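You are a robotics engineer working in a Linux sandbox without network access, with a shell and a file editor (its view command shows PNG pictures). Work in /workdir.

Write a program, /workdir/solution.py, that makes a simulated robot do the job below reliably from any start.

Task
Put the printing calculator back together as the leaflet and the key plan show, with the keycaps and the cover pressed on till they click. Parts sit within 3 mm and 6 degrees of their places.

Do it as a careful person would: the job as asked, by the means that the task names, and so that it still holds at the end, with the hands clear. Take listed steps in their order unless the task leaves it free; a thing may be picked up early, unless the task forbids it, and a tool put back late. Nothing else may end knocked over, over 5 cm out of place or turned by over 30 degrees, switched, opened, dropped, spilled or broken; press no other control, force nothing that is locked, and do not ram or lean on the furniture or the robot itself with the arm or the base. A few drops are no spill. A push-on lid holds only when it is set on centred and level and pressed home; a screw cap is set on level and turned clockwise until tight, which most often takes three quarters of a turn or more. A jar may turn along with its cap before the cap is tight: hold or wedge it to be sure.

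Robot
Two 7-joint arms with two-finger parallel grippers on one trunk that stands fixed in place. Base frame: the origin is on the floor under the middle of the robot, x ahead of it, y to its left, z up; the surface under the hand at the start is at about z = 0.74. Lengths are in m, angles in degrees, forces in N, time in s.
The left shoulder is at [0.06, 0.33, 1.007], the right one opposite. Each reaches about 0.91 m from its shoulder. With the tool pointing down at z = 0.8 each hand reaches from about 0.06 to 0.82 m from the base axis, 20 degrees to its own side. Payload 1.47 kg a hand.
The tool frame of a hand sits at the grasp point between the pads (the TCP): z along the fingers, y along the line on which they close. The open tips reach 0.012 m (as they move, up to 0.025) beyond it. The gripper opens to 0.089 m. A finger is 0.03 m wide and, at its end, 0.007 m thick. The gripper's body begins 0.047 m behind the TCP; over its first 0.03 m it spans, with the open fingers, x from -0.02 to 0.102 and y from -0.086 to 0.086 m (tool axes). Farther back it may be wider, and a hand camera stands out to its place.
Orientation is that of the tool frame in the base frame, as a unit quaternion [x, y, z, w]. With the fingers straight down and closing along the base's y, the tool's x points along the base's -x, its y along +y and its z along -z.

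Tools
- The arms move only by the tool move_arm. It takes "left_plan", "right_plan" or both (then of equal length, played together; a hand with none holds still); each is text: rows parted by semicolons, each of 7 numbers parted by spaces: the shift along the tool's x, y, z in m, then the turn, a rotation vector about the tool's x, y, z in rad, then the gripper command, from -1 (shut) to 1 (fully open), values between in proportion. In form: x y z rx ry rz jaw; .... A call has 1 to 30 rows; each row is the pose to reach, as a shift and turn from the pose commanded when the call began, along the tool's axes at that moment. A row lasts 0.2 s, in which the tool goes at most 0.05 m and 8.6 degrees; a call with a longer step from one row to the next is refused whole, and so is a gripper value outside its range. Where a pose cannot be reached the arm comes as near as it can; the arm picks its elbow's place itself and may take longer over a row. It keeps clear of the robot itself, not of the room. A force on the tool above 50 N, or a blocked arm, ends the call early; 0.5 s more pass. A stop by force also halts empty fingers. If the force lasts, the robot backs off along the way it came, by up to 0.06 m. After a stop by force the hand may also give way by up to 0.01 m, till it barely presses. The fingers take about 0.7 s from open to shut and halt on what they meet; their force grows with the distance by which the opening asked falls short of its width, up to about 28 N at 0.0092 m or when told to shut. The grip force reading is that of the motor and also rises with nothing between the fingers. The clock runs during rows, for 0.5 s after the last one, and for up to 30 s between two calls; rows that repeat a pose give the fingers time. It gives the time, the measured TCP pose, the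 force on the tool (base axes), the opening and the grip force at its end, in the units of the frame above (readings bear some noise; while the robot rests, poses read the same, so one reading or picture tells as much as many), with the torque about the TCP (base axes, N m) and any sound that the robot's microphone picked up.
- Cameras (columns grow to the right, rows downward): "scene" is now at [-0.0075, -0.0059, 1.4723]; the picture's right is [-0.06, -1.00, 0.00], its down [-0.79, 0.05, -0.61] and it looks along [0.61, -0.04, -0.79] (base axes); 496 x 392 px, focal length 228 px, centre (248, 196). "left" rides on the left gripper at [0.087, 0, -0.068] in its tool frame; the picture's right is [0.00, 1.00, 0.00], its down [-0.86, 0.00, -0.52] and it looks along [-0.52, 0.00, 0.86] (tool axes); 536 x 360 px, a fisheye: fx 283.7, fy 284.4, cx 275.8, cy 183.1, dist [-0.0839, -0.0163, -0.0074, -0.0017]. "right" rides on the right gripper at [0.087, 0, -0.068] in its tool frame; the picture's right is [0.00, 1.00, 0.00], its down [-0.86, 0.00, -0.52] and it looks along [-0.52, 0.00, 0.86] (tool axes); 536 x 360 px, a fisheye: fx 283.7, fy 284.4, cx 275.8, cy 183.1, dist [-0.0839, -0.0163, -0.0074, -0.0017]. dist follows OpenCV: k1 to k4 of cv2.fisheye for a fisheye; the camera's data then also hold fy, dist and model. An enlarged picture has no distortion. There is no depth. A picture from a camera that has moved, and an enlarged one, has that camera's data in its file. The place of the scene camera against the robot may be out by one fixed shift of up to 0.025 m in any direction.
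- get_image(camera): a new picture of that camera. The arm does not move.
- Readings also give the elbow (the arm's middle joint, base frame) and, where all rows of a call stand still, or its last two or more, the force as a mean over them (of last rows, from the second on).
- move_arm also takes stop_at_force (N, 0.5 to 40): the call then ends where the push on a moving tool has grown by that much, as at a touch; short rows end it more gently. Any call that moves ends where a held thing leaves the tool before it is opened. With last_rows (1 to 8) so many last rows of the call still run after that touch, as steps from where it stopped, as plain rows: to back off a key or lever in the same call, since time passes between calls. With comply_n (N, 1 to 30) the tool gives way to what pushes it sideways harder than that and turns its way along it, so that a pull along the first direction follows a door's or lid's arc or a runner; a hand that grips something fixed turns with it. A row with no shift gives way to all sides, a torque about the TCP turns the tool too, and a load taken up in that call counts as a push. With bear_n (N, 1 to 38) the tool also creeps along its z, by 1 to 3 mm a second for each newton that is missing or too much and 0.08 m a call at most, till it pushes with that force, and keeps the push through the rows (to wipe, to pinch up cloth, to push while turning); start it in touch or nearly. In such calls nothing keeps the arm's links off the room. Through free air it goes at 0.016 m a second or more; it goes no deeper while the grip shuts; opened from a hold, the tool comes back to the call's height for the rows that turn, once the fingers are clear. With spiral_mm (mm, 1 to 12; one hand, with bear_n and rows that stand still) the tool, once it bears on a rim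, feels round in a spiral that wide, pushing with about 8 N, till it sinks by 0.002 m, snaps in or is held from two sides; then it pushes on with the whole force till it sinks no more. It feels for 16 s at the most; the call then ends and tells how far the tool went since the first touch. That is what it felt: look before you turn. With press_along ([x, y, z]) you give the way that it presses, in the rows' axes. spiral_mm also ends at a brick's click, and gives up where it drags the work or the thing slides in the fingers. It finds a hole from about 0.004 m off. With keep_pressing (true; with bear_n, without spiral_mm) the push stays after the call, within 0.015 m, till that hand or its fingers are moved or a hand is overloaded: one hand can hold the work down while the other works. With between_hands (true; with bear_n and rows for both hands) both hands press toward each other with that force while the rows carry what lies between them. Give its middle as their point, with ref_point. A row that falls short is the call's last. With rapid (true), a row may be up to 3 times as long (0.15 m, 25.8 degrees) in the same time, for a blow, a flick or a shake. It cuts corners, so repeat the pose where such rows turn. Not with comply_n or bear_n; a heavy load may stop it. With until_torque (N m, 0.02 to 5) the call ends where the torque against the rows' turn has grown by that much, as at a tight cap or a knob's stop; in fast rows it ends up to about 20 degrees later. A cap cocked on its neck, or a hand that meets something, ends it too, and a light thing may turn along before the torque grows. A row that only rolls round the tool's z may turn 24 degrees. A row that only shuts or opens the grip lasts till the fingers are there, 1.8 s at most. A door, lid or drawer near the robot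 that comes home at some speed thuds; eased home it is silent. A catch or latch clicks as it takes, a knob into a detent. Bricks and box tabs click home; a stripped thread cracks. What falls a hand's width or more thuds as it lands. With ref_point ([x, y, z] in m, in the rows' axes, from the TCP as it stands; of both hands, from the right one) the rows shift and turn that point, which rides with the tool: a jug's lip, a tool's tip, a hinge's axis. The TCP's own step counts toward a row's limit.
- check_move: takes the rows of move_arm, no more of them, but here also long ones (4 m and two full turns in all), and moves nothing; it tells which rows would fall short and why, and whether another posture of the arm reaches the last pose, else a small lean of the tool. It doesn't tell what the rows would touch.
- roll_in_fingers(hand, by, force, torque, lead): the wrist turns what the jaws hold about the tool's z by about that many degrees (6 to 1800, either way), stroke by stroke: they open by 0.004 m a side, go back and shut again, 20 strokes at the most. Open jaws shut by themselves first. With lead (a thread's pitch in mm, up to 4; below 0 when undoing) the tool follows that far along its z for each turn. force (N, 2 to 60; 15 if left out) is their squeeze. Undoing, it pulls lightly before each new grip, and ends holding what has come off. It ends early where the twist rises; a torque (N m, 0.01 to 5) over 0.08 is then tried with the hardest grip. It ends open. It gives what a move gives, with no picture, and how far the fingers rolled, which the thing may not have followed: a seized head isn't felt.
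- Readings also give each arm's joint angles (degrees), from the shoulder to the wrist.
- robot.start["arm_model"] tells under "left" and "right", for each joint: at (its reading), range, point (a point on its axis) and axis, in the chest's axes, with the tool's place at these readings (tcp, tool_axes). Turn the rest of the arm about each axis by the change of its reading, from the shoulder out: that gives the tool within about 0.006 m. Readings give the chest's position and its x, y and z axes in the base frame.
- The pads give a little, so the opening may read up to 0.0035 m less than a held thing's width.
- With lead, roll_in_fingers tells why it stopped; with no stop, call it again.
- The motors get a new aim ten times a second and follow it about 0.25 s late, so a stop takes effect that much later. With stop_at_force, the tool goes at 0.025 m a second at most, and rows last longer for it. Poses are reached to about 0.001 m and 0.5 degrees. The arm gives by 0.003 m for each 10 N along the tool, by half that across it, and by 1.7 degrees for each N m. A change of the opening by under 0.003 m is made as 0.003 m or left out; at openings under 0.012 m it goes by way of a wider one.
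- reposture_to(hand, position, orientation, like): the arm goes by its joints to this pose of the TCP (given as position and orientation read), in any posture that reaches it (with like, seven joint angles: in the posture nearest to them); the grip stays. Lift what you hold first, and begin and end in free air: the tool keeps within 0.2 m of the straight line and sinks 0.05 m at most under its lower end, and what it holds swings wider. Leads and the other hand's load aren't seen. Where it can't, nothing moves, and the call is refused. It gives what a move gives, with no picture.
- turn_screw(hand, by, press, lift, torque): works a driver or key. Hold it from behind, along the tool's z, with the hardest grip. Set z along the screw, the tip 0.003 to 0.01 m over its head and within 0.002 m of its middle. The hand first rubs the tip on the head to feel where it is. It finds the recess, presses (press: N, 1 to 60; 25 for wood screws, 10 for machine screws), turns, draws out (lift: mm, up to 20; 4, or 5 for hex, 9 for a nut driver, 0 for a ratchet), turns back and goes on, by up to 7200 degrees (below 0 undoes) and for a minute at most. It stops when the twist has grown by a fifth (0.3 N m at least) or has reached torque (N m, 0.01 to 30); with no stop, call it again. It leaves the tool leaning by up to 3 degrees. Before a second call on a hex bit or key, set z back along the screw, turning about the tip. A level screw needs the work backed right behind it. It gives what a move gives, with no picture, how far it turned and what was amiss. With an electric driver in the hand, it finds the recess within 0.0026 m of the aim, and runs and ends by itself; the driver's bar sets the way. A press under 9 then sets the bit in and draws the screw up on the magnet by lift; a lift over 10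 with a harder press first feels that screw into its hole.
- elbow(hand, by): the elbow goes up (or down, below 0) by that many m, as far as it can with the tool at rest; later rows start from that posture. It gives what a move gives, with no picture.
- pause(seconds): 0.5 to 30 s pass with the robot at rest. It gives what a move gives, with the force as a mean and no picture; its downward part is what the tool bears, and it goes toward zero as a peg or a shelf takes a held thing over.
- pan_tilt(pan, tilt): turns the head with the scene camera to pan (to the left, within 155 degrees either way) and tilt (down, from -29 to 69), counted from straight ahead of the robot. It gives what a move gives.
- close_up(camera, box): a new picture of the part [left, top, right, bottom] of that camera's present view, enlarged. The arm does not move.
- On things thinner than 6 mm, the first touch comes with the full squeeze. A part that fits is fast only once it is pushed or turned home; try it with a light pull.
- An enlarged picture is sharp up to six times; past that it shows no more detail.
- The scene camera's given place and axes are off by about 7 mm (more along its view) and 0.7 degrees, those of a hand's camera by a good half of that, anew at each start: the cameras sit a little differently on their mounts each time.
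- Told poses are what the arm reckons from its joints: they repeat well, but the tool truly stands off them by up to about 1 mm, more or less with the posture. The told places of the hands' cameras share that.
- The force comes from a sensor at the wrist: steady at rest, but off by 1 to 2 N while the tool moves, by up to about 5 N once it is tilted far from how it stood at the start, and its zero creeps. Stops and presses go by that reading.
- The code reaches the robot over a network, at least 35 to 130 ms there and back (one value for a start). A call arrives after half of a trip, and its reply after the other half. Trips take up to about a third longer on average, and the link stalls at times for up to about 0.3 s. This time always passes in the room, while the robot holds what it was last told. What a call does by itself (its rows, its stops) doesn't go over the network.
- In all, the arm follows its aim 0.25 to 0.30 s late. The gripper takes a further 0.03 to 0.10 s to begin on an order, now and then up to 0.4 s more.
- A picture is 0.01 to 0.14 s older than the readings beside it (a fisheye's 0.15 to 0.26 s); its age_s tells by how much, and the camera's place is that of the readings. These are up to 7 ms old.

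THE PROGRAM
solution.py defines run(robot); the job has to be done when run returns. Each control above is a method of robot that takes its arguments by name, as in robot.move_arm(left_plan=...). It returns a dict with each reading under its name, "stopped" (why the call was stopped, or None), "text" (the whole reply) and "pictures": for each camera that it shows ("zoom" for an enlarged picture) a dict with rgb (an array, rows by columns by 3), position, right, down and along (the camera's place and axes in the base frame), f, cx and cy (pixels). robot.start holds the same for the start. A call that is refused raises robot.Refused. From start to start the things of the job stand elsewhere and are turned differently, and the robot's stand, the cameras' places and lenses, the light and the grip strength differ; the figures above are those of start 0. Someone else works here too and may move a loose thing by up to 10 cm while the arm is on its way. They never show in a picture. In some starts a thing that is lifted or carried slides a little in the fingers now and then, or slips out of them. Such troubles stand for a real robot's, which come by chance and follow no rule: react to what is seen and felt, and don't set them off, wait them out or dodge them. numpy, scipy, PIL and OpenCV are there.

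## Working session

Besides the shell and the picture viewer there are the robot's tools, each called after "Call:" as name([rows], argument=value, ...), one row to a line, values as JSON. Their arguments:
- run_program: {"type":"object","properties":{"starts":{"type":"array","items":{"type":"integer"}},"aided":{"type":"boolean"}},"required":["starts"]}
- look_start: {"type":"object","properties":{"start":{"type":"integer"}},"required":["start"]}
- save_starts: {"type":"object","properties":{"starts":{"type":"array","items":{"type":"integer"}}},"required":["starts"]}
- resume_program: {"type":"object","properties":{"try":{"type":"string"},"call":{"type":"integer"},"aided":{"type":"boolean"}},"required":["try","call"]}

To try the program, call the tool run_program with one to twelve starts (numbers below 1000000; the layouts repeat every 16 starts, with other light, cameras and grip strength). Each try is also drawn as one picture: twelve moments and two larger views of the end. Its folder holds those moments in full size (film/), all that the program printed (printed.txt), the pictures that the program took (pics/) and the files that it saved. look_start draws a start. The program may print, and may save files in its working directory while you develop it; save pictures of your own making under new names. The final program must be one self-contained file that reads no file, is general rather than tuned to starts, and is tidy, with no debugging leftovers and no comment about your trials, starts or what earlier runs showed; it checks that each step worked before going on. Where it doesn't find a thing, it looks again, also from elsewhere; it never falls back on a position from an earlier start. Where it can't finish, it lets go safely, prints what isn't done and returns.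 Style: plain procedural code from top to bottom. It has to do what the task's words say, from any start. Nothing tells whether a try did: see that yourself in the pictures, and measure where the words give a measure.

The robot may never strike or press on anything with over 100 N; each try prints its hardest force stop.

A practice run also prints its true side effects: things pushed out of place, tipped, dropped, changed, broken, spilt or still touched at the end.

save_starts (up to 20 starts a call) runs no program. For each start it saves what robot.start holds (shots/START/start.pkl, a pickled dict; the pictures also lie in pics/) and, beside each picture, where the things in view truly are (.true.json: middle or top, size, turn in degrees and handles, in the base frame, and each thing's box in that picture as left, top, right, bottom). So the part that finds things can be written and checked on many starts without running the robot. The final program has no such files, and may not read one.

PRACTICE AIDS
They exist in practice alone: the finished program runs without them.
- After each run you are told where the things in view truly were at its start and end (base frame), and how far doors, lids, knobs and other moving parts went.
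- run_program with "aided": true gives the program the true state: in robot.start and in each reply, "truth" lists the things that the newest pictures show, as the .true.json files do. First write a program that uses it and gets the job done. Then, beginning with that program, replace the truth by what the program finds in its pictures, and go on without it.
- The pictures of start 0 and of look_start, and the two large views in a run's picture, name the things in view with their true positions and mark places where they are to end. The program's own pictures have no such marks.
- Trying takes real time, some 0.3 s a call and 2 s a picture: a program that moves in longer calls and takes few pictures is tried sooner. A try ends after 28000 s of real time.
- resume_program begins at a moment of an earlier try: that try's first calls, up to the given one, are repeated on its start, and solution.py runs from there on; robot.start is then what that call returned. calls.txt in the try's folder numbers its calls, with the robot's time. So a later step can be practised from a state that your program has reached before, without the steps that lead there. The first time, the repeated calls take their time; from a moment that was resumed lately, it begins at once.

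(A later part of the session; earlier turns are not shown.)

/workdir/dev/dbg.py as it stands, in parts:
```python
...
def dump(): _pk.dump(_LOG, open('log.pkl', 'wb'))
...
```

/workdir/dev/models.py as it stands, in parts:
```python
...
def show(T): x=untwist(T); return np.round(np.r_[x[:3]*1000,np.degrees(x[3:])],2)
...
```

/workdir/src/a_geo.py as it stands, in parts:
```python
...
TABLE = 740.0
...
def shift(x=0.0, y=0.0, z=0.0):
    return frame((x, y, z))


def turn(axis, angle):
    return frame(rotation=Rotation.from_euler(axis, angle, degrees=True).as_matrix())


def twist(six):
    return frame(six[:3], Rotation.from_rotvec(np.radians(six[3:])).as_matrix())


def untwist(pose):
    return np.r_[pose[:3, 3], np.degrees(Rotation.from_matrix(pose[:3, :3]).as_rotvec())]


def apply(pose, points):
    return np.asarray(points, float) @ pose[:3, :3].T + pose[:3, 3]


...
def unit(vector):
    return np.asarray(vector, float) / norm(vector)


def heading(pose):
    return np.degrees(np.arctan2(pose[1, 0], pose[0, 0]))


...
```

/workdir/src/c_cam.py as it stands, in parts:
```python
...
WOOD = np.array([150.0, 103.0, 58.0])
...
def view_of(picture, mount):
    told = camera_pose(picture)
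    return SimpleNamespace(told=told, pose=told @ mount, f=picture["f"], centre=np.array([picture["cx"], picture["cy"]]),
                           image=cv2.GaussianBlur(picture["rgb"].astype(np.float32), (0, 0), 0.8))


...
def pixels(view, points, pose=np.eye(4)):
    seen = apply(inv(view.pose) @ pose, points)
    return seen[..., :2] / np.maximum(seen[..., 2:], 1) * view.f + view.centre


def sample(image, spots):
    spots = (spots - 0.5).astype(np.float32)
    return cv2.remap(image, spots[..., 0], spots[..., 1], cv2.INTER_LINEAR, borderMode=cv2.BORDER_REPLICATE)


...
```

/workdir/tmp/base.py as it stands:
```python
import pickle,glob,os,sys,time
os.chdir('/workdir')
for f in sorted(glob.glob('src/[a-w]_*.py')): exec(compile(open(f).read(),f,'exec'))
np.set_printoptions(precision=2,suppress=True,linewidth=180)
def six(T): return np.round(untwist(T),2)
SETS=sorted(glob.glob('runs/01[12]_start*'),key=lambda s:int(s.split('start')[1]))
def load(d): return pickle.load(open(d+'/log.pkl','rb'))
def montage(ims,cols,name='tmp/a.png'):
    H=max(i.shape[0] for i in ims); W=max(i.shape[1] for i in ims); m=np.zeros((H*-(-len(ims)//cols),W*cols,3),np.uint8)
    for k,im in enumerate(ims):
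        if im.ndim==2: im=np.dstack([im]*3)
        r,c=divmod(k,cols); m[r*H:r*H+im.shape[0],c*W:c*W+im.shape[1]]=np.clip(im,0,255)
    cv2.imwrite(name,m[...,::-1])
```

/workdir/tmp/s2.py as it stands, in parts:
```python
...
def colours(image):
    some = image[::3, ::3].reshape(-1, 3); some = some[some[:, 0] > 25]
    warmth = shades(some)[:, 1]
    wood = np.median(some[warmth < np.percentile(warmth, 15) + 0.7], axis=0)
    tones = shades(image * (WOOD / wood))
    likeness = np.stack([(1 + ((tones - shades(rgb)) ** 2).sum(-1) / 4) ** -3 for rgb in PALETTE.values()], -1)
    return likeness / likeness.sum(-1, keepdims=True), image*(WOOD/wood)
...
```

View /workdir/tmp/a.png

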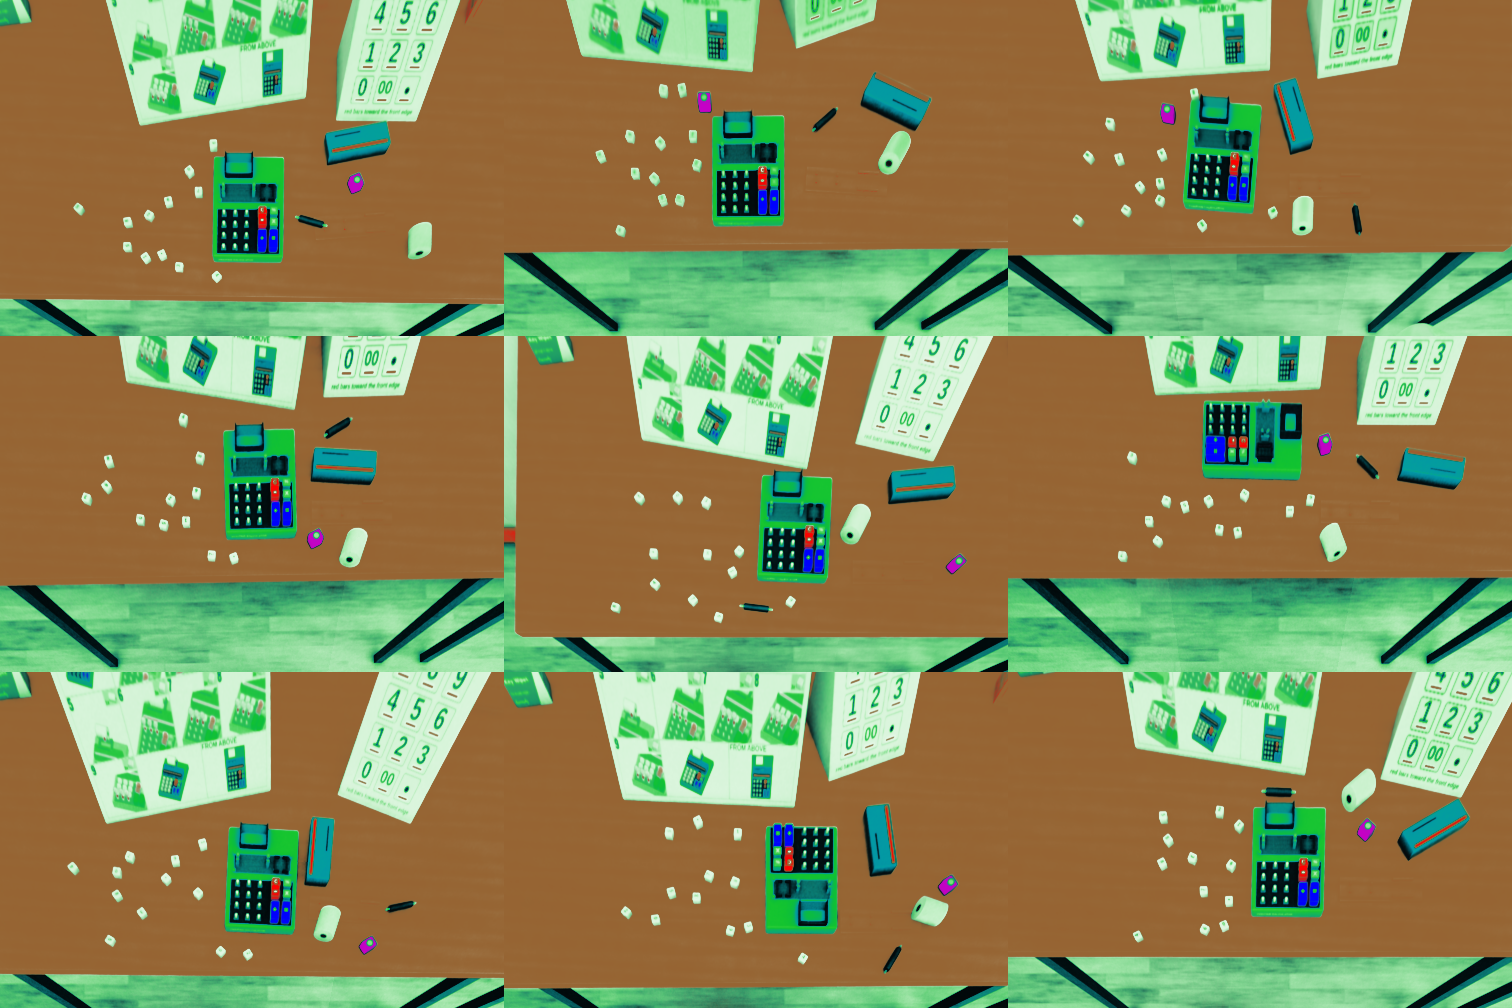

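View /workdir/tmp/b.png

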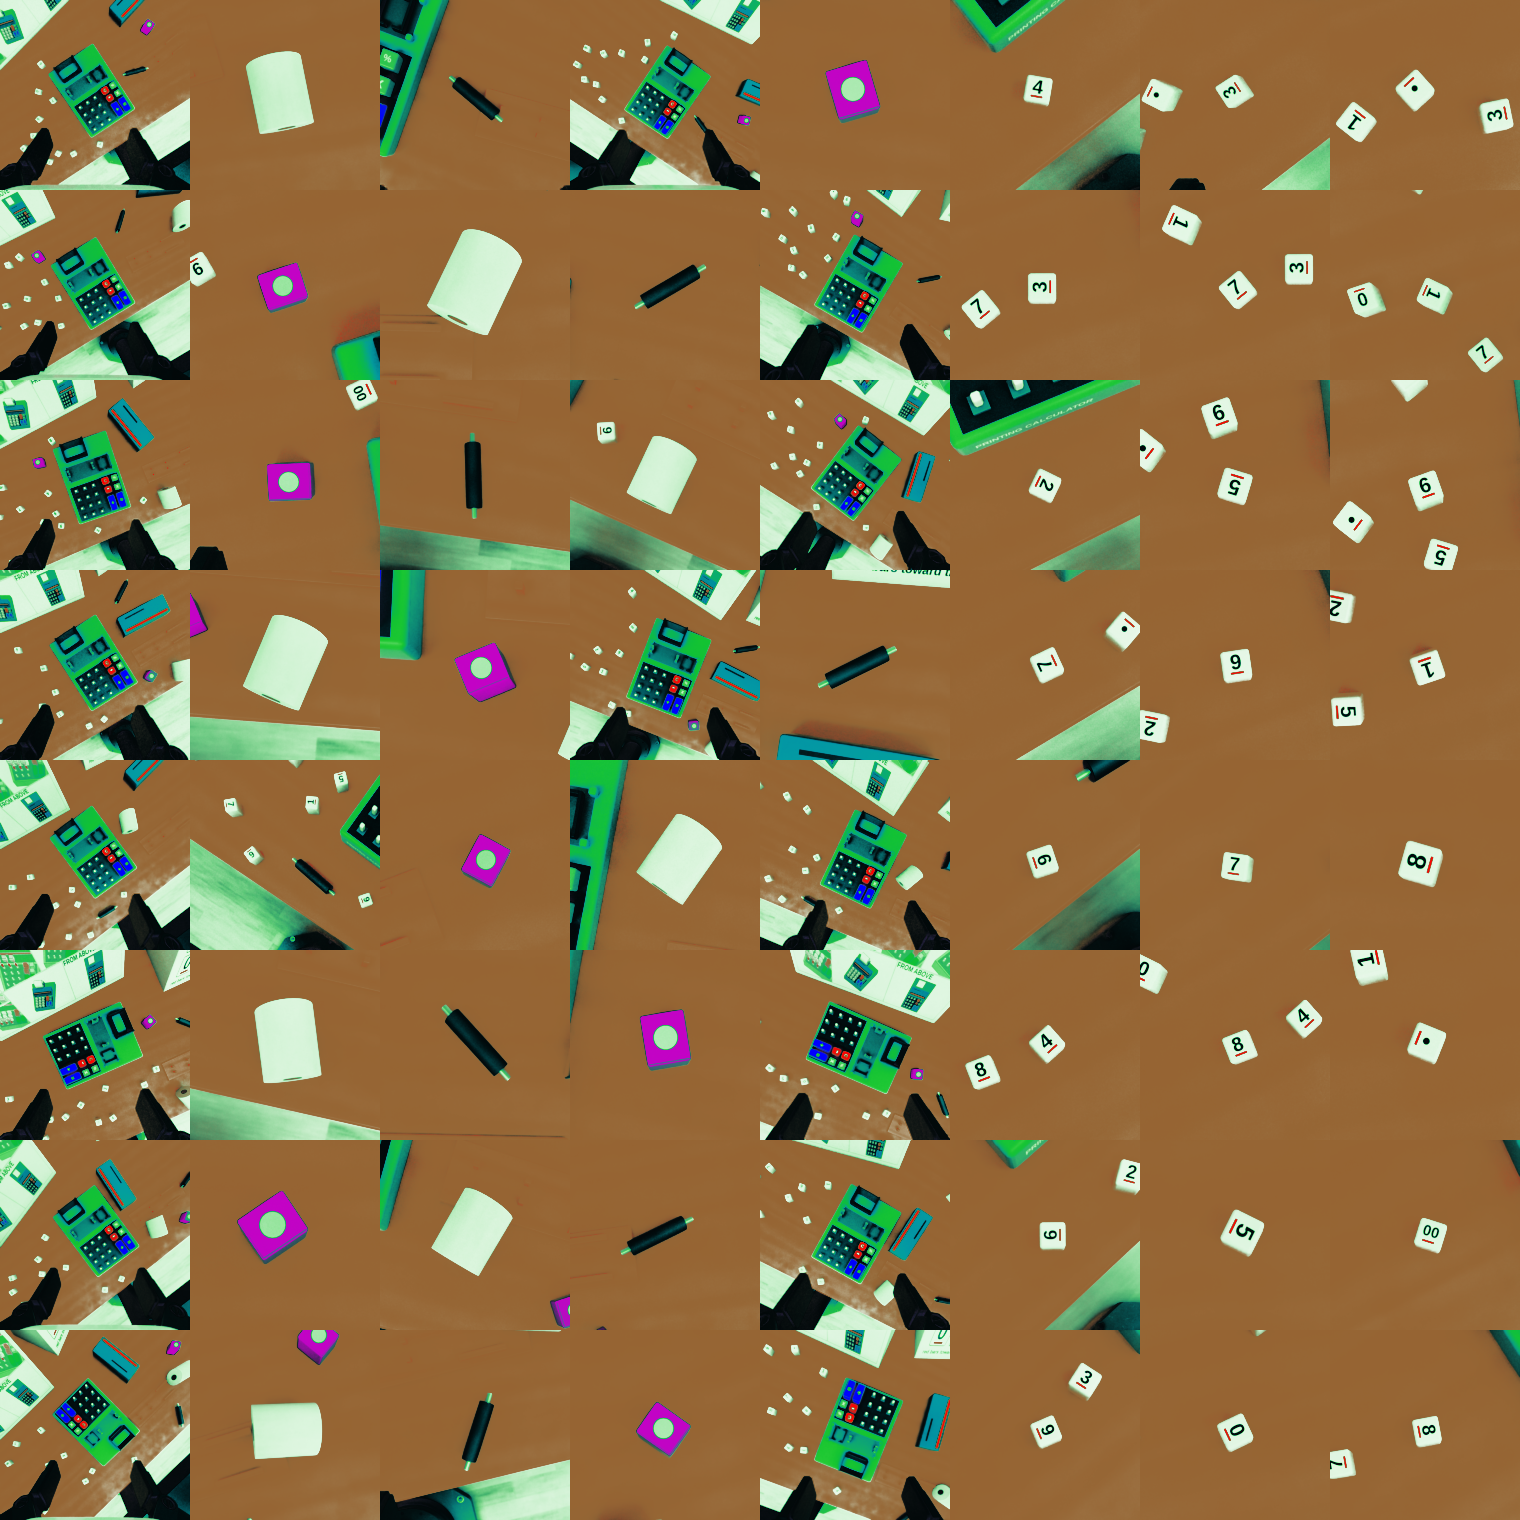

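```bash
cd /workdir && cat > src/d_models.py <<'E'
# ---------------------------------------------------------------- what the things look like

LIGHTER, DARKER = (1, 1, 1), (-1, -1, -1)
STEMS = {key: (x, y) for row, y in zip(("7 8 9", "4 5 6", "1 2 3", "0 00 ."), (-22.4, -49.4, -76.4, -103.4))
         for key, x in zip(row.split(), (-58, -31, -4))}


def block(x0, x1, y0, y1, z0, z1):
    return np.array([[x, y, z] for x in (x0, x1) for y in (y0, y1) for z in (z0, z1)], float)


def box(size, centre=(0, 0, 0)):
    return block(-1, 1, -1, 1, -1, 1) * size / 2 + centre


def grid(xs, ys, z):
    return np.array([[x, y, z] for x in xs for y in ys], float)


def rounded(size, radius, centre=(0, 0, 0)):
    a, b = np.meshgrid(*[np.linspace(0, np.pi / 2, 5)] * 2)
    corner = np.stack([np.cos(a) * np.cos(b), np.sin(a) * np.cos(b), np.sin(b)], -1).reshape(-1, 3) * radius
    return np.vstack([(corner + np.array(size) / 2 - radius) * sign for sign in box(2)]) + centre


def disc(radius, z=0.0, count=48):
    angle = np.linspace(0, 2 * np.pi, count, endpoint=False)
    return np.c_[radius * np.cos(angle), radius * np.sin(angle), np.full(count, z)]


def cylinder(x0, x1, radius):
    return np.vstack([disc(radius, x0), disc(radius, x1)])[:, ::-1]


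def rim(x, y, z):
    """Points along the four sides of a rectangle."""
    along = np.linspace(-0.8, 0.8, 5)
    return np.vstack([grid(along * x, (-y, y), z), grid((-x, x), along * y, z)])


def edge(points, step=None, weight=1.0, flat=False):
    """An outline to be matched: that of the points' hull, or the flat polygon itself; step is its colour change."""
    return SimpleNamespace(points=np.asarray(points, float), step=step, weight=weight, flat=flat)


RED_BAR = edge(block(-4.03, 4.03, -5.78, -4.58, 7.7, 7.7), (0, -1, -1))
CAP_BODY = np.vstack([rounded((18, 18, 15), 2.1), block(-7.2, 7.2, -7.2, 7.2, 7.7, 7.7)])
COVER_BODY = np.vstack([rounded((150, 56, 28.6), 2.6), block(-75, 75, -28, 28, -14.3, -14.3)])

# Each part has its origin in its middle. "looks" lists points on it with the colours that they show.
KINDS = {
    "platen": SimpleNamespace(
        size=np.array([82.4, 16, 16]), period=180, grain=2.0,
        looks=[("black slate", grid(np.linspace(-30, 30, 9), (-4, 0, 4), 0)), ("white grey slate", grid((-39, -36, 36, 39), [0], 0))],
        edges=[edge(cylinder(-32.3, 32.3, 8), DARKER), edge(cylinder(32.3, 41.2, 3), None, 0.6), edge(cylinder(-41.2, -32.3, 3), None, 0.6)]),
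    "cartridge": SimpleNamespace(
        size=np.array([26, 30, 22.2]), period=180, grain=1.5,
        looks=[("purple", rim(10.5, 12.5, 11)), ("white grey", disc(3, 11, 6))],
        edges=[edge(rounded((26, 30, 22.2), 1.1)), edge(disc(7, 11.2), LIGHTER)]),
    "cover": SimpleNamespace(
        size=np.array([150, 56, 28.6]), period=360, grain=3.0,
        looks=[("slate black", grid(np.linspace(-70, 70, 7), (-10, 3, 23), 14)), ("red wood", grid(np.linspace(-60, 60, 7), [-19], 14))],
        edges=[edge(COVER_BODY), edge(block(-68, 68, -22, -16, 14.4, 14.4), (1, 0.2, -0.3)), edge(block(-56, 8, 12, 17, 14.4, 14.4), DARKER)]),
    "roll": SimpleNamespace(
        size=np.array([57, 48, 48]), period=180, grain=2.5,
        looks=[("white grey", np.vstack([rim(25, 20, 0), grid((-25, 0, 25), [0], 21), grid((-25, 25), [0], -15)]))],
        edges=[edge(cylinder(-28.5, 28.5, 24), (0.2, 0.5, 1))]),
    "cap": SimpleNamespace(
        size=np.array([18, 18, 15]), period=90, grain=1.5,
        looks=[("white grey", rim(7, 7, 7))],
        edges=[edge(CAP_BODY, (0.2, 0.5, 1))]),
    "calculator": SimpleNamespace(
        size=np.array([170, 244, 60]), period=360, grain=5.0,
        looks=[("black slate", grid((-72, -44, -17, 15), (-36, -63, -90), 30)),
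               ("grey", grid((25, 50, 75), (70, 90, 110), 30)), ("blue", grid((33, 60), (-74, -105), 46)),
               ("red", grid([33], (-22, -51), 46)), ("black slate", grid((-45, -20, 0, 45), (20, 40), 35))]),
}


def stem_shape(x, y):
    tiers = ((2, 2, 43), (3, 2, 42), (2, 3, 42), (3, 2, 34), (2, 3, 34), (2, 2, 33))
    return np.vstack([grid((x - a, x + a), (y - b, y + b), z) for a, b, z in tiers])


FUNCTION_KEYS = [((33, -22.4), 18, (1, 0.4, 0)), ((60, -22.4), 18, LIGHTER), ((33, -49.4), 18, (1, 0, 0)),
                 ((60, -49.4), 18, LIGHTER), ((33, -89.9), 45, (0, 0.4, 1)), ((60, -89.9), 45, (0, 0.4, 1))]
CALCULATOR_EDGES = [edge(block(-75.05, 76.08, -117.3, -8.16, 30.2, 30.2), DARKER),
                    edge(block(29.3, 36.1, -48, -44.8, 46.1, 46.1), LIGHTER)]
CALCULATOR_EDGES += [edge(rounded((18, length, 15), 2.1, (*at, 38.5)), step, 0.4) for at, length, step in FUNCTION_KEYS]
BAY = edge(block(-69.1, 69.1, 6.07, 53.92, 30.3, 30.3), DARKER)
CALCULATOR_BLOCKS = [block(-85, 85, -122, 120, 0, 30), block(-58, 10, 70, 114, 30, 48), block(27.5, 60.7, 11.4, 48.6, 30, 38),
                     block(-63, -57, 21, 39, 30, 50.6), block(9, 15, 21, 39, 30, 50.6)]
CALCULATOR_BLOCKS += [box((18, length, 16), (*at, 38)) for at, length, _ in FUNCTION_KEYS]


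E
cat > src/e_see.py <<'E'
# ---------------------------------------------------------------- finding things in pictures

PALETTE = {"wood": (145, 100, 56), "white": (205, 185, 145), "grey": (112, 118, 105), "slate": (65, 68, 64),
           "black": (38, 35, 29), "purple": (85, 42, 85), "red": (190, 75, 32), "blue": (42, 70, 118)}


def tones(rgb):
    r, g, b = np.moveaxis(np.log(np.asarray(rgb, np.float32) + 8), -1, 0)
    return np.stack([g / 0.3, (b - r) / 0.17, (g - (r + b) / 2) / 0.15], -1)


def colour_maps(image):
    """For each colour of the palette, how much each pixel shows it, with the table's wood as the white balance."""
    lit = image[::3, ::3][image[::3, ::3, 0] > 25]
    if not len(lit):
        return {name: np.zeros(image.shape[:2], np.float32) for name in PALETTE}
    warmth = tones(lit)[:, 1]
    wood = np.median(lit[warmth < np.percentile(warmth, 15) + 0.7], axis=0)
    seen = tones(image * (WOOD / wood))
    likeness = {name: (1 + ((seen - tones(rgb)) ** 2).sum(-1) / 4) ** -3 for name, rgb in PALETTE.items()}
    total = sum(likeness.values())
    return {name: value / total for name, value in likeness.items()}


def spot(view, kind, places, level=TABLE, most=1):
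    """The likeliest poses, with their scores, of a thing of this kind lying near one of the places (x, y)."""
    model = KINDS[kind]
    x, y, z = model.size / 2
    height = level + (0 if kind == "calculator" else z)

    def shown(colours, points):
        spots = pixels(view, points)
        within = ((spots > 0) & (spots < view.image.shape[1::-1])).all(-1)
        return sample(sum(view.colours[name] for name in colours.split()), spots) * within

    def scores(centres, yaw):
        def laid(points):
            return np.c_[centres, np.full(len(centres), height)][:, None] + apply(turn("z", yaw), points)
        score = np.prod([0.05 + shown(colours, laid(points)).mean(1) for colours, points in model.looks], axis=0)
        if kind != "calculator":
            around = [shown("wood", laid(rim(x + 2 * model.grain, y + 2 * model.grain, side * z))) for side in (-1, 1)]
            score *= 0.05 + np.maximum(*around).mean(1)
        return score

    if kind != "calculator":
        places = places[shown("wood", np.c_[places, np.full(len(places), height)][None])[0] < 0.8]
    if not len(places):
        return []
    yaws = np.arange(0, model.period, min(7.5, 150 * model.grain / norm(model.size[:2])))
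    table = np.array([scores(places, yaw) for yaw in yaws])
    found = []
    while len(found) < most and table.max() > 0.1:
        i, j = np.unravel_index(table.argmax(), table.shape)
        found.append((table[i, j], shift(*places[j], height) @ turn("z", yaws[i])))
        table[:, norm(places - places[j], axis=1) < max(1.9 * y, x)] = 0
    return found


def places_near(centre, radius, grain):
    steps = np.arange(-radius, radius + 0.1, grain)
    return grid(centre[0] + steps, centre[1] + steps, 0)[:, :2]


def hidden(eye, points, blocks):
    """Which points lie behind one of the blocks, each given as its pose and its corners."""
    behind = np.zeros(len(points), bool)
    for pose, corners in blocks:
        start, end = apply(inv(pose), points), apply(inv(pose), eye)
        low, high = (corners.min(0) - 0.6 - start) / (end - start), (corners.max(0) + 0.6 - start) / (end - start)
        enter, leave = np.minimum(low, high).max(1), np.maximum(low, high).min(1)
        behind |= (enter < leave) & (enter > 0) & (enter < 1)
    return behind


def outline(view, pose, shape):
    """Points along the outline of a shape as the view shows it, and the outward directions in the picture."""
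    spots = pixels(view, shape.points, pose)
    order = np.arange(len(spots)) if shape.flat else cv2.convexHull(spots.astype(np.float32), returnPoints=False).ravel()
    order = np.r_[order, order[0]]
    sides = np.diff(spots[order], axis=0)
    lengths = norm(sides, axis=1) + 1e-9
    run = np.r_[0, np.cumsum(lengths)]
    at = np.arange(2, run[-1], max(4, run[-1] / 400))
    side = np.searchsorted(run, at) - 1
    part = ((at - run[side]) / lengths[side])[:, None]
    points = shape.points[order[side]] * (1 - part) + shape.points[order[side + 1]] * part
    outward = np.c_[sides[side, 1], -sides[side, 0]] / lengths[side, None]
    return points, outward * (1 if not shape.flat else -1)


def find_edges(view, pose, shapes, reach, blocks):
    """For points on the shapes' outlines, the strongest fitting edge within reach in the picture."""
    found = []
    for shape in shapes:
        points, outward = outline(view, pose, shape)
        spots = pixels(view, points, pose)
        scale = view.f / np.maximum(apply(inv(view.pose) @ pose, points)[:, 2], 10)
        span = np.maximum(reach * scale, 2.5)[:, None]
        keep = ((spots > span) & (spots < view.image.shape[1::-1] - span)).all(1)
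        keep[keep] = ~hidden(view.pose[:3, 3], apply(pose, points[keep]), blocks)
        if not keep.any():
            continue
        points, outward, spots, scale, span = points[keep], outward[keep], spots[keep], scale[keep], span[keep]
        across = np.linspace(-1, 1, int(np.clip(4 * span.max(), 11, 161)) | 1)
        offsets = span * across
        profile = sample(view.image, spots[:, None] + offsets[..., None] * outward[:, None])
        slope = np.gradient(profile, axis=1) / (span[..., None] * (across[1] - across[0]))
        strength = norm(slope, axis=2) if shape.step is None else -slope @ unit(shape.step)
        best = (strength * (1 - 0.4 * across ** 2)).argmax(1)[:, None]
        peak = np.take_along_axis(strength, best, 1)
        share = np.clip(strength - 0.6 * peak, 0, None) * (abs(offsets - np.take_along_axis(offsets, best, 1)) < 2) + 1e-9
        at = spots + outward * ((share * offsets).sum(1) / share.sum(1))[:, None]
        clear = (peak[:, 0] > 2) & (best[:, 0] > 0) & (best[:, 0] < len(across) - 1)
        found.append((points, at, outward, shape.weight * clear * np.clip(peak[:, 0] / 12, 0.2, 1), scale))
    return [np.concatenate(column) for column in zip(*found)]


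def fit(view, pose, shapes, sigma, reaches=(3, 1.5, 0.8, 0.5), blocks=(), prior=None):
    """Refines a pose till the shapes' outlines lie on the picture's edges; also gives the share of them that does.

    sigma tells how far the pose may be off the prior, along and about its own axes.
    """
    prior = pose if prior is None else prior
    trust = np.array(sigma, float) ** -2
    for reach in reaches:
        found = find_edges(view, pose, shapes, reach, blocks)
        if not found or (found[3] > 0).sum() < 8:
            return pose, 0.0
        points, at, outward, weight, scale = found
        for round_ in range(5):
            miss = ((pixels(view, points, pose) - at) * outward).sum(1)
            moved = [((pixels(view, points, pose @ twist(step)) - at) * outward).sum(1) for step in np.eye(6) * 0.01]
            slope = (np.stack(moved, 1) - miss[:, None]) / 0.01
            noise = np.maximum(reach * scale * (0.5 if round_ < 2 else 0.2), 0.7)
            count = weight / (1 + (miss / noise) ** 2) ** 2 / noise ** 2 / 10
            pull = slope.T @ (count * miss) + trust * untwist(inv(prior) @ pose)
            pose = pose @ twist(-np.linalg.solve(slope.T @ (count[:, None] * slope) + np.diag(trust), pull))
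    if DEBUG: DEBUG.append((view, pose, points, at, miss, weight, slope.T @ (count[:, None] * slope)))
    return pose, np.mean((weight > 0) & (abs(miss) < np.maximum(1.2, 0.3 * scale)))


E
cat >> tmp/base.py <<'E'
DEBUG=[None]
def draw(k=-1,sc=1,crop=None):
    view,pose,points,at,miss,weight,H=DEBUG[k]
    im=cv2.resize(np.clip(255*(view.image/255)**0.7,0,255).astype(np.uint8),None,fx=sc,fy=sc,interpolation=cv2.INTER_CUBIC)
    sp=pixels(view,points,pose)
    for a,e,w in zip(sp,miss,weight): cv2.circle(im,tuple((a*sc*16-8).astype(int)),10,(0,255,0) if abs(e)<1.2 and w>0 else (255,0,0) if w>0 else (0,120,255),-1,16,4)
    if crop:
        c=(sp.mean(0)*sc).astype(int); im=cv2.getRectSubPix(im,(crop,crop),(float(c[0]),float(c[1])))
    return im
def truth_of(d):
    import json
    n=int(d.split('start')[1])%16; T={}
    for c in ['scene','left','right']:
        for t in json.load(open(f'shots/{n}/pics/000_{c}.true.json'))['things']: T[tuple(t['centre'])]=t
    return list(T.values())
NAME={'number keycap':'cap','printing calculator':'calculator','platen roller':'platen','ink cartridge':'cartridge','tally roll':'roll','printer cover':'cover'}
E
cat > tmp/s3.py <<'E'
exec(open('/workdir/tmp/base.py').read())
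ims=[]
for d in SETS:
    L=load(d); out=[]
    for t,x in L:
        if t!='hand': continue
        th,h,pic=x; kind=NAME[th['name']]
        if kind=='calculator': continue
        v=view_of(pic,np.eye(4)); v.colours=colour_maps(v.image); t0=time.time()
        c=np.array(th['centre'])*1000
        f=spot(v,kind,places_near(c,25,KINDS[kind].grain),most=2)
        if not f: print(d,kind,'none'); continue
        s,T=f[0]
        T2,q=fit(v,T,KINDS[kind].edges,[3,3,2,1,1 if kind in('cap','cartridge') else 6,10])
        p=KINDS[kind].period
        out.append((kind,s,q,(heading(T2)-th['yaw']+p/2)%p-p/2,(heading(T)-heading(T2)+p/2)%p-p/2,norm((T2-T)[:2,3]),T2[2,3]-c[2],time.time()-t0))
        if kind!='cap': ims.append(cv2.resize(draw(crop=330),(260,260),interpolation=cv2.INTER_AREA)); 
    caps=np.array([o[1:] for o in out if o[0]=='cap']); print(d,'caps min',caps.min(0),'max',caps.max(0))
    print('    ',' | '.join(o[0]+' '+str(np.array(o[1:6])) for o in out if o[0]!='cap'))
montage(ims[:24],6)
E
python tmp/s3.py
```

```text
runs/012_start0 caps min [ 1.02  0.97 -0.69 -6.41  0.23 -0.99  0.02] max [ 1.05  1.    0.38  3.14  1.62 -0.53  0.03]
     roll [ 1.03  0.66 -0.11 -3.76  0.93] | platen [0.96 0.71 1.18 1.3  0.99] | cartridge [1.04 0.98 0.13 0.22 0.21]
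runs/011_start2 caps min [ 1.04  0.46 -4.82 -3.62  0.11 -0.14  0.02] max [1.05 0.55 3.12 4.03 1.4  0.36 0.03]
     cartridge [ 1.03  0.45 -1.14  0.14  0.97] | roll [ 1.04  0.58 -0.06 -0.97  1.83] | platen [1.06 0.8  0.54 0.69 0.42]
runs/012_start3 caps min [ 1.02  0.35 -6.97 -3.7   0.06  0.31  0.02] max [1.05 1.   0.18 9.32 0.93 1.66 0.03]
     cartridge [ 0.98  0.4   4.3  -2.27  0.52] | platen [1.01 0.75 0.05 0.67 0.14] | roll [1.03 1.   0.05 0.95 1.67]
runs/012_start4 caps min [ 0.99  0.4  -4.33 -4.68  0.4   0.1   0.02] max [1.05 1.   0.32 8.94 1.37 2.44 0.03]
     roll [ 1.04  0.48 -0.03  0.07  1.53] | cartridge [ 1.04  0.45  4.94 -2.6   0.68] | platen [1.05 0.49 0.1  0.42 1.17]
runs/012_start5 caps min [ 1.03  0.46 -0.29 -4.21  0.09  0.48  0.02] max [1.05 1.   0.79 8.94 1.13 3.32 0.03]
     platen [ 1.01  0.56 -0.2  -0.59  2.05] | cartridge [ 1.01  0.5   0.3  -1.63  1.05] | roll [ 1.04  0.46  0.27 -2.3   1.41]
runs/011_start6 caps min [ 1.03  0.54 -4.98 -8.52  0.06  0.64  0.02] max [1.05 1.   2.55 7.45 1.77 2.05 0.03]
     roll [ 1.04  0.58 -0.03  0.16  1.3 ] | platen [ 1.04  0.57 -0.44 -0.67  2.21] | cartridge [ 1.05  0.53 -0.23  4.58  0.66]
runs/012_start8 caps min [ 1.03  0.97 -0.45 -8.28  0.47 -0.74  0.02] max [1.05 1.   0.72 7.98 1.2  1.25 0.03]
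     cartridge [1.03 1.   0.22 1.78 1.1 ] | roll [ 1.04  0.97  0.4  -2.36  2.46] | platen [ 1.07  0.76 -0.44 -0.91  0.66]
runs/012_start10 caps min [ 1.03  0.94 -1.29 -6.27  0.32 -1.8   0.02] max [ 1.05  1.    0.86 13.88  1.52  1.19  0.03]
     roll [ 1.04  0.88 -0.71 -0.8   2.21] | platen [ 1.05  0.78  0.12 -1.58  0.69] | cartridge [ 1.04  1.   -0.59  1.28  0.56]
runs/012_start12 caps min [  1.01   0.99  -0.76 -10.99   0.22   2.03   0.02] max [1.05 1.   0.72 5.41 1.43 3.08 0.03]
     cartridge [ 1.05  1.   -0.19 -0.79  0.63] | roll [1.05 0.68 0.65 4.22 1.73] | platen [ 1.01  0.78 -0.62  1.97  1.04]
runs/012_start13 caps min [ 0.95  0.91 -0.4  -7.46  0.29 -1.41  0.02] max [1.04 1.   0.31 6.6  1.6  0.22 0.04]
     roll [ 1.01  1.   -0.23 -3.77  2.47] | platen [1.02 0.7  0.62 0.1  0.4 ] | cartridge [ 1.03  0.72 -1.45 -1.86  0.36]
runs/012_start14 caps min [ 1.02  0.36 -5.47 -5.95  0.13  0.38  0.02] max [1.05 0.75 5.52 7.34 1.21 1.   0.03]
     cartridge [ 1.01  0.52 -3.51  1.51  0.84] | platen [ 0.97  0.75  0.22 -1.2   0.78] | roll [1.04 0.56 1.01 1.09 1.96]
runs/012_start15 caps min [ 1.02  0.95 -0.59 -4.65  0.34  0.8   0.02] max [1.05 1.   0.31 4.45 1.13 2.01 0.04]
     cartridge [ 1.02  1.    0.46 -4.44  0.65] | roll [ 1.03  1.   -0.41 -0.94  3.48] | platen [1.   0.72 0.24 0.77 0.49]
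```

View /workdir/tmp/a.png

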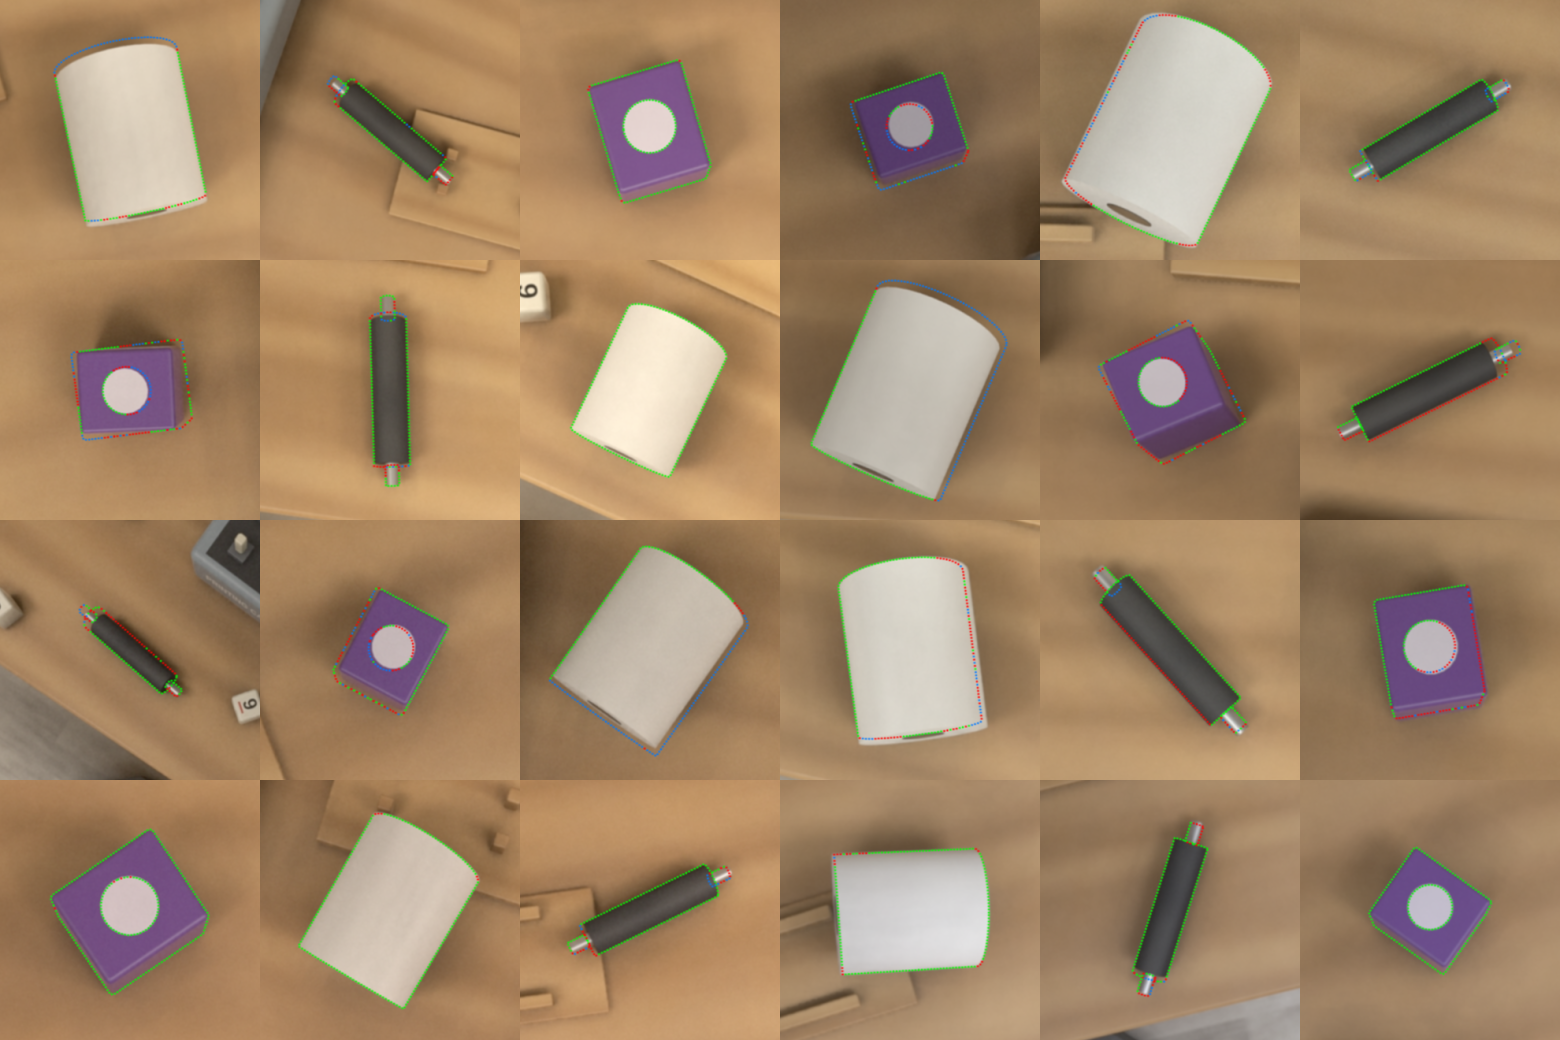

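```bash
cd /workdir && sed -i 's/edges=\[edge(cylinder(-28.5, 28.5, 24), (0.2, 0.5, 1))\]/edges=[edge(cylinder(-28.5, 28.5, 24), (-0.3, 0.2, 1))]/' src/d_models.py && sed -i 's/T2,q=fit(v,T,KINDS\[kind\].edges,\[3,3,2,1,1 if kind in(.cap.,.cartridge.) else 6,10\])/g=KINDS[kind].grain; T2,q=fit(v,T,KINDS[kind].edges,[5,5,10,1,1 if kind in("cap","cartridge") else 6,10],reaches=(2.5*g,1.5*g,1.5,0.8,0.5))/' tmp/s3.py && python tmp/s3.py
```

```text
runs/012_start0 caps min [ 1.02  0.99 -0.65 -6.36  0.32 -2.33  0.02] max [ 1.05  1.    0.33  3.17  1.77 -1.23  0.03]
     roll [ 1.03  1.   -0.12 -3.74  2.44] | platen [0.96 0.74 1.18 1.3  1.06] | cartridge [1.04 1.   0.1  0.26 0.1 ]
runs/011_start2 caps min [ 1.04  1.   -1.03 -5.65  1.65 -8.2   0.02] max [ 1.05  1.   -0.14  4.46  4.84 -6.37  0.05]
     cartridge [ 1.03  1.   -1.04  0.04  2.29] | roll [ 1.04  1.    0.06 -1.09  2.12] | platen [1.06 0.79 0.61 0.63 1.57]
runs/012_start3 caps min [  1.02   0.99  -0.87  -4.13   1.29 -14.5    0.02] max [1.05 1.   0.2  9.3  6.57 2.77 0.03]
     cartridge [ 0.98  0.98 -0.39  2.42  4.35] | platen [1.01 0.75 0.05 0.67 1.01] | roll [1.03 1.   0.05 0.95 1.71]
runs/012_start4 caps min [ 0.99  0.97 -0.6  -4.71  0.74 -8.5   0.02] max [1.05 1.   0.27 8.91 1.91 3.63 0.03]
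     roll [ 1.04  1.   -0.13  0.16  2.5 ] | cartridge [1.04 0.99 0.21 2.13 5.97] | platen [ 1.05  0.77 -0.04  0.56  2.11]
runs/012_start5 caps min [ 1.03  1.   -0.31 -4.22  0.22 -9.37  0.03] max [1.05 1.   0.58 9.22 2.85 4.94 0.03]
     platen [ 1.01  0.51 -0.25 -0.54  1.92] | cartridge [ 1.01  1.    0.21 -1.54  1.93] | roll [ 1.04  1.    0.48 -2.51  2.03]
runs/011_start6 caps min [  1.03   0.95  -0.58 -13.53   0.18   2.6    0.03] max [1.05 1.   0.42 7.58 2.15 9.79 0.03]
     roll [ 1.04  1.   -0.05  0.18  2.42] | platen [ 1.04  0.78 -0.56 -0.55  1.16] | cartridge [ 1.05  1.   -0.43  4.79  1.98]
runs/012_start8 caps min [ 1.03  0.97 -0.38 -8.31  0.33 -1.31  0.02] max [1.05 1.   0.69 7.97 1.25 1.92 0.03]
     cartridge [1.03 1.   0.23 1.78 1.1 ] | roll [ 1.04  0.98  0.38 -2.34  2.38] | platen [ 1.07  0.8  -0.55 -0.8   1.73]
runs/012_start10 caps min [ 1.03  0.97 -0.6  -6.55  0.47 -4.09  0.03] max [ 1.05  1.    0.24 13.84  2.46  3.07  0.04]
     roll [ 1.04  0.93 -0.4  -1.12  2.02] | platen [ 1.05  0.77  0.2  -1.66  0.8 ] | cartridge [ 1.04  1.   -0.6   1.29  0.64]
runs/012_start12 caps min [  1.01   1.    -0.29 -11.79   0.37   3.98   0.03] max [1.05 1.   0.69 6.13 1.59 5.05 0.03]
     cartridge [ 1.05  1.   -0.18 -0.79  0.68] | roll [ 1.05  1.   -0.33  5.21  3.86] | platen [ 1.01  0.81 -0.53  1.88  1.2 ]
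runs/012_start13 caps min [ 0.95  0.91 -0.54 -7.32  0.28 -3.53  0.02] max [ 1.04  1.    0.32  6.76  1.82 -0.15  0.05]
     roll [ 1.01  1.   -0.24 -3.76  2.37] | platen [ 1.02  0.77  0.74 -0.02  2.27] | cartridge [ 1.03  1.   -0.18 -3.13  0.93]
runs/012_start14 caps min [  1.02   1.    -0.73 -11.07   1.01  10.91   0.03] max [ 1.05  1.    0.14 12.6   4.28 11.66  0.03]
     cartridge [ 1.01  0.99 -0.04 -1.96  0.97] | platen [ 0.97  0.73  0.26 -1.25  0.84] | roll [1.04 1.   0.4  1.7  1.64]
runs/012_start15 caps min [ 1.02  0.95 -0.57 -4.73  0.38  1.17  0.02] max [1.05 1.   0.31 4.44 1.24 2.77 0.04]
     cartridge [ 1.02  1.    0.38 -4.36  0.72] | roll [ 1.03  1.   -0.42 -0.94  3.49] | platen [1.   0.72 0.25 0.77 0.5 ]
```

```bash
cd /workdir && cat > tmp/s4.py <<'E'
exec(open('/workdir/tmp/base.py').read())
labs=[]
xs=np.arange(-9,9,0.1)+0.05; G=np.stack(np.meshgrid(xs,-xs)+(np.full((180,180),7.7),),-1)
for d in SETS:
    L=load(d); order=[t['centre'] for t in L[0][1]['truth'] if 'key' in t['name']] if isinstance(L[0][1]['truth'],list) else [t['centre'] for t in L[0][1]['truth']['things'] if 'key' in t['name']]
    for t,x in L:
        if t!='hand' or 'key' not in x[0]['name']: continue
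        th,h,pic=x; v=view_of(pic,np.eye(4)); v.colours=colour_maps(v.image); c=np.array(th['centre'])*1000
        s,T=spot(v,'cap',places_near(c,25,1.5))[0]
        T,q=fit(v,T,KINDS['cap'].edges,[5,5,15,.5,.5,10],reaches=(4,2,1.5,0.8,0.5,0.5))
        T=max((T@turn('z',a) for a in (0,90,180,270)),key=lambda T:sample(v.colours['red'],pixels(v,grid(np.linspace(-3,3,5),[-5.2],7.7),T)[None]).mean())
        im=sample(pic['rgb'].astype(np.float32),pixels(v,G,T)); im/=np.percentile(im[25:155,25:155],75,axis=(0,1))
        labs.append((order.index(th['centre']),im,(heading(T)-th['yaw']+180)%360-180,q))
pickle.dump(labs,open('tmp/labs.pkl','wb'))
print(max(abs(l[2]) for l in labs))
montage([np.mean([l[1] for l in labs if l[0]==k],0)*230 for k in range(12)]+[[l[1] for l in labs if l[0]==k][j]*230 for j in(3,) for k in range(12)],6)
E
python tmp/s4.py
```

```text
1.0429506175635197
```

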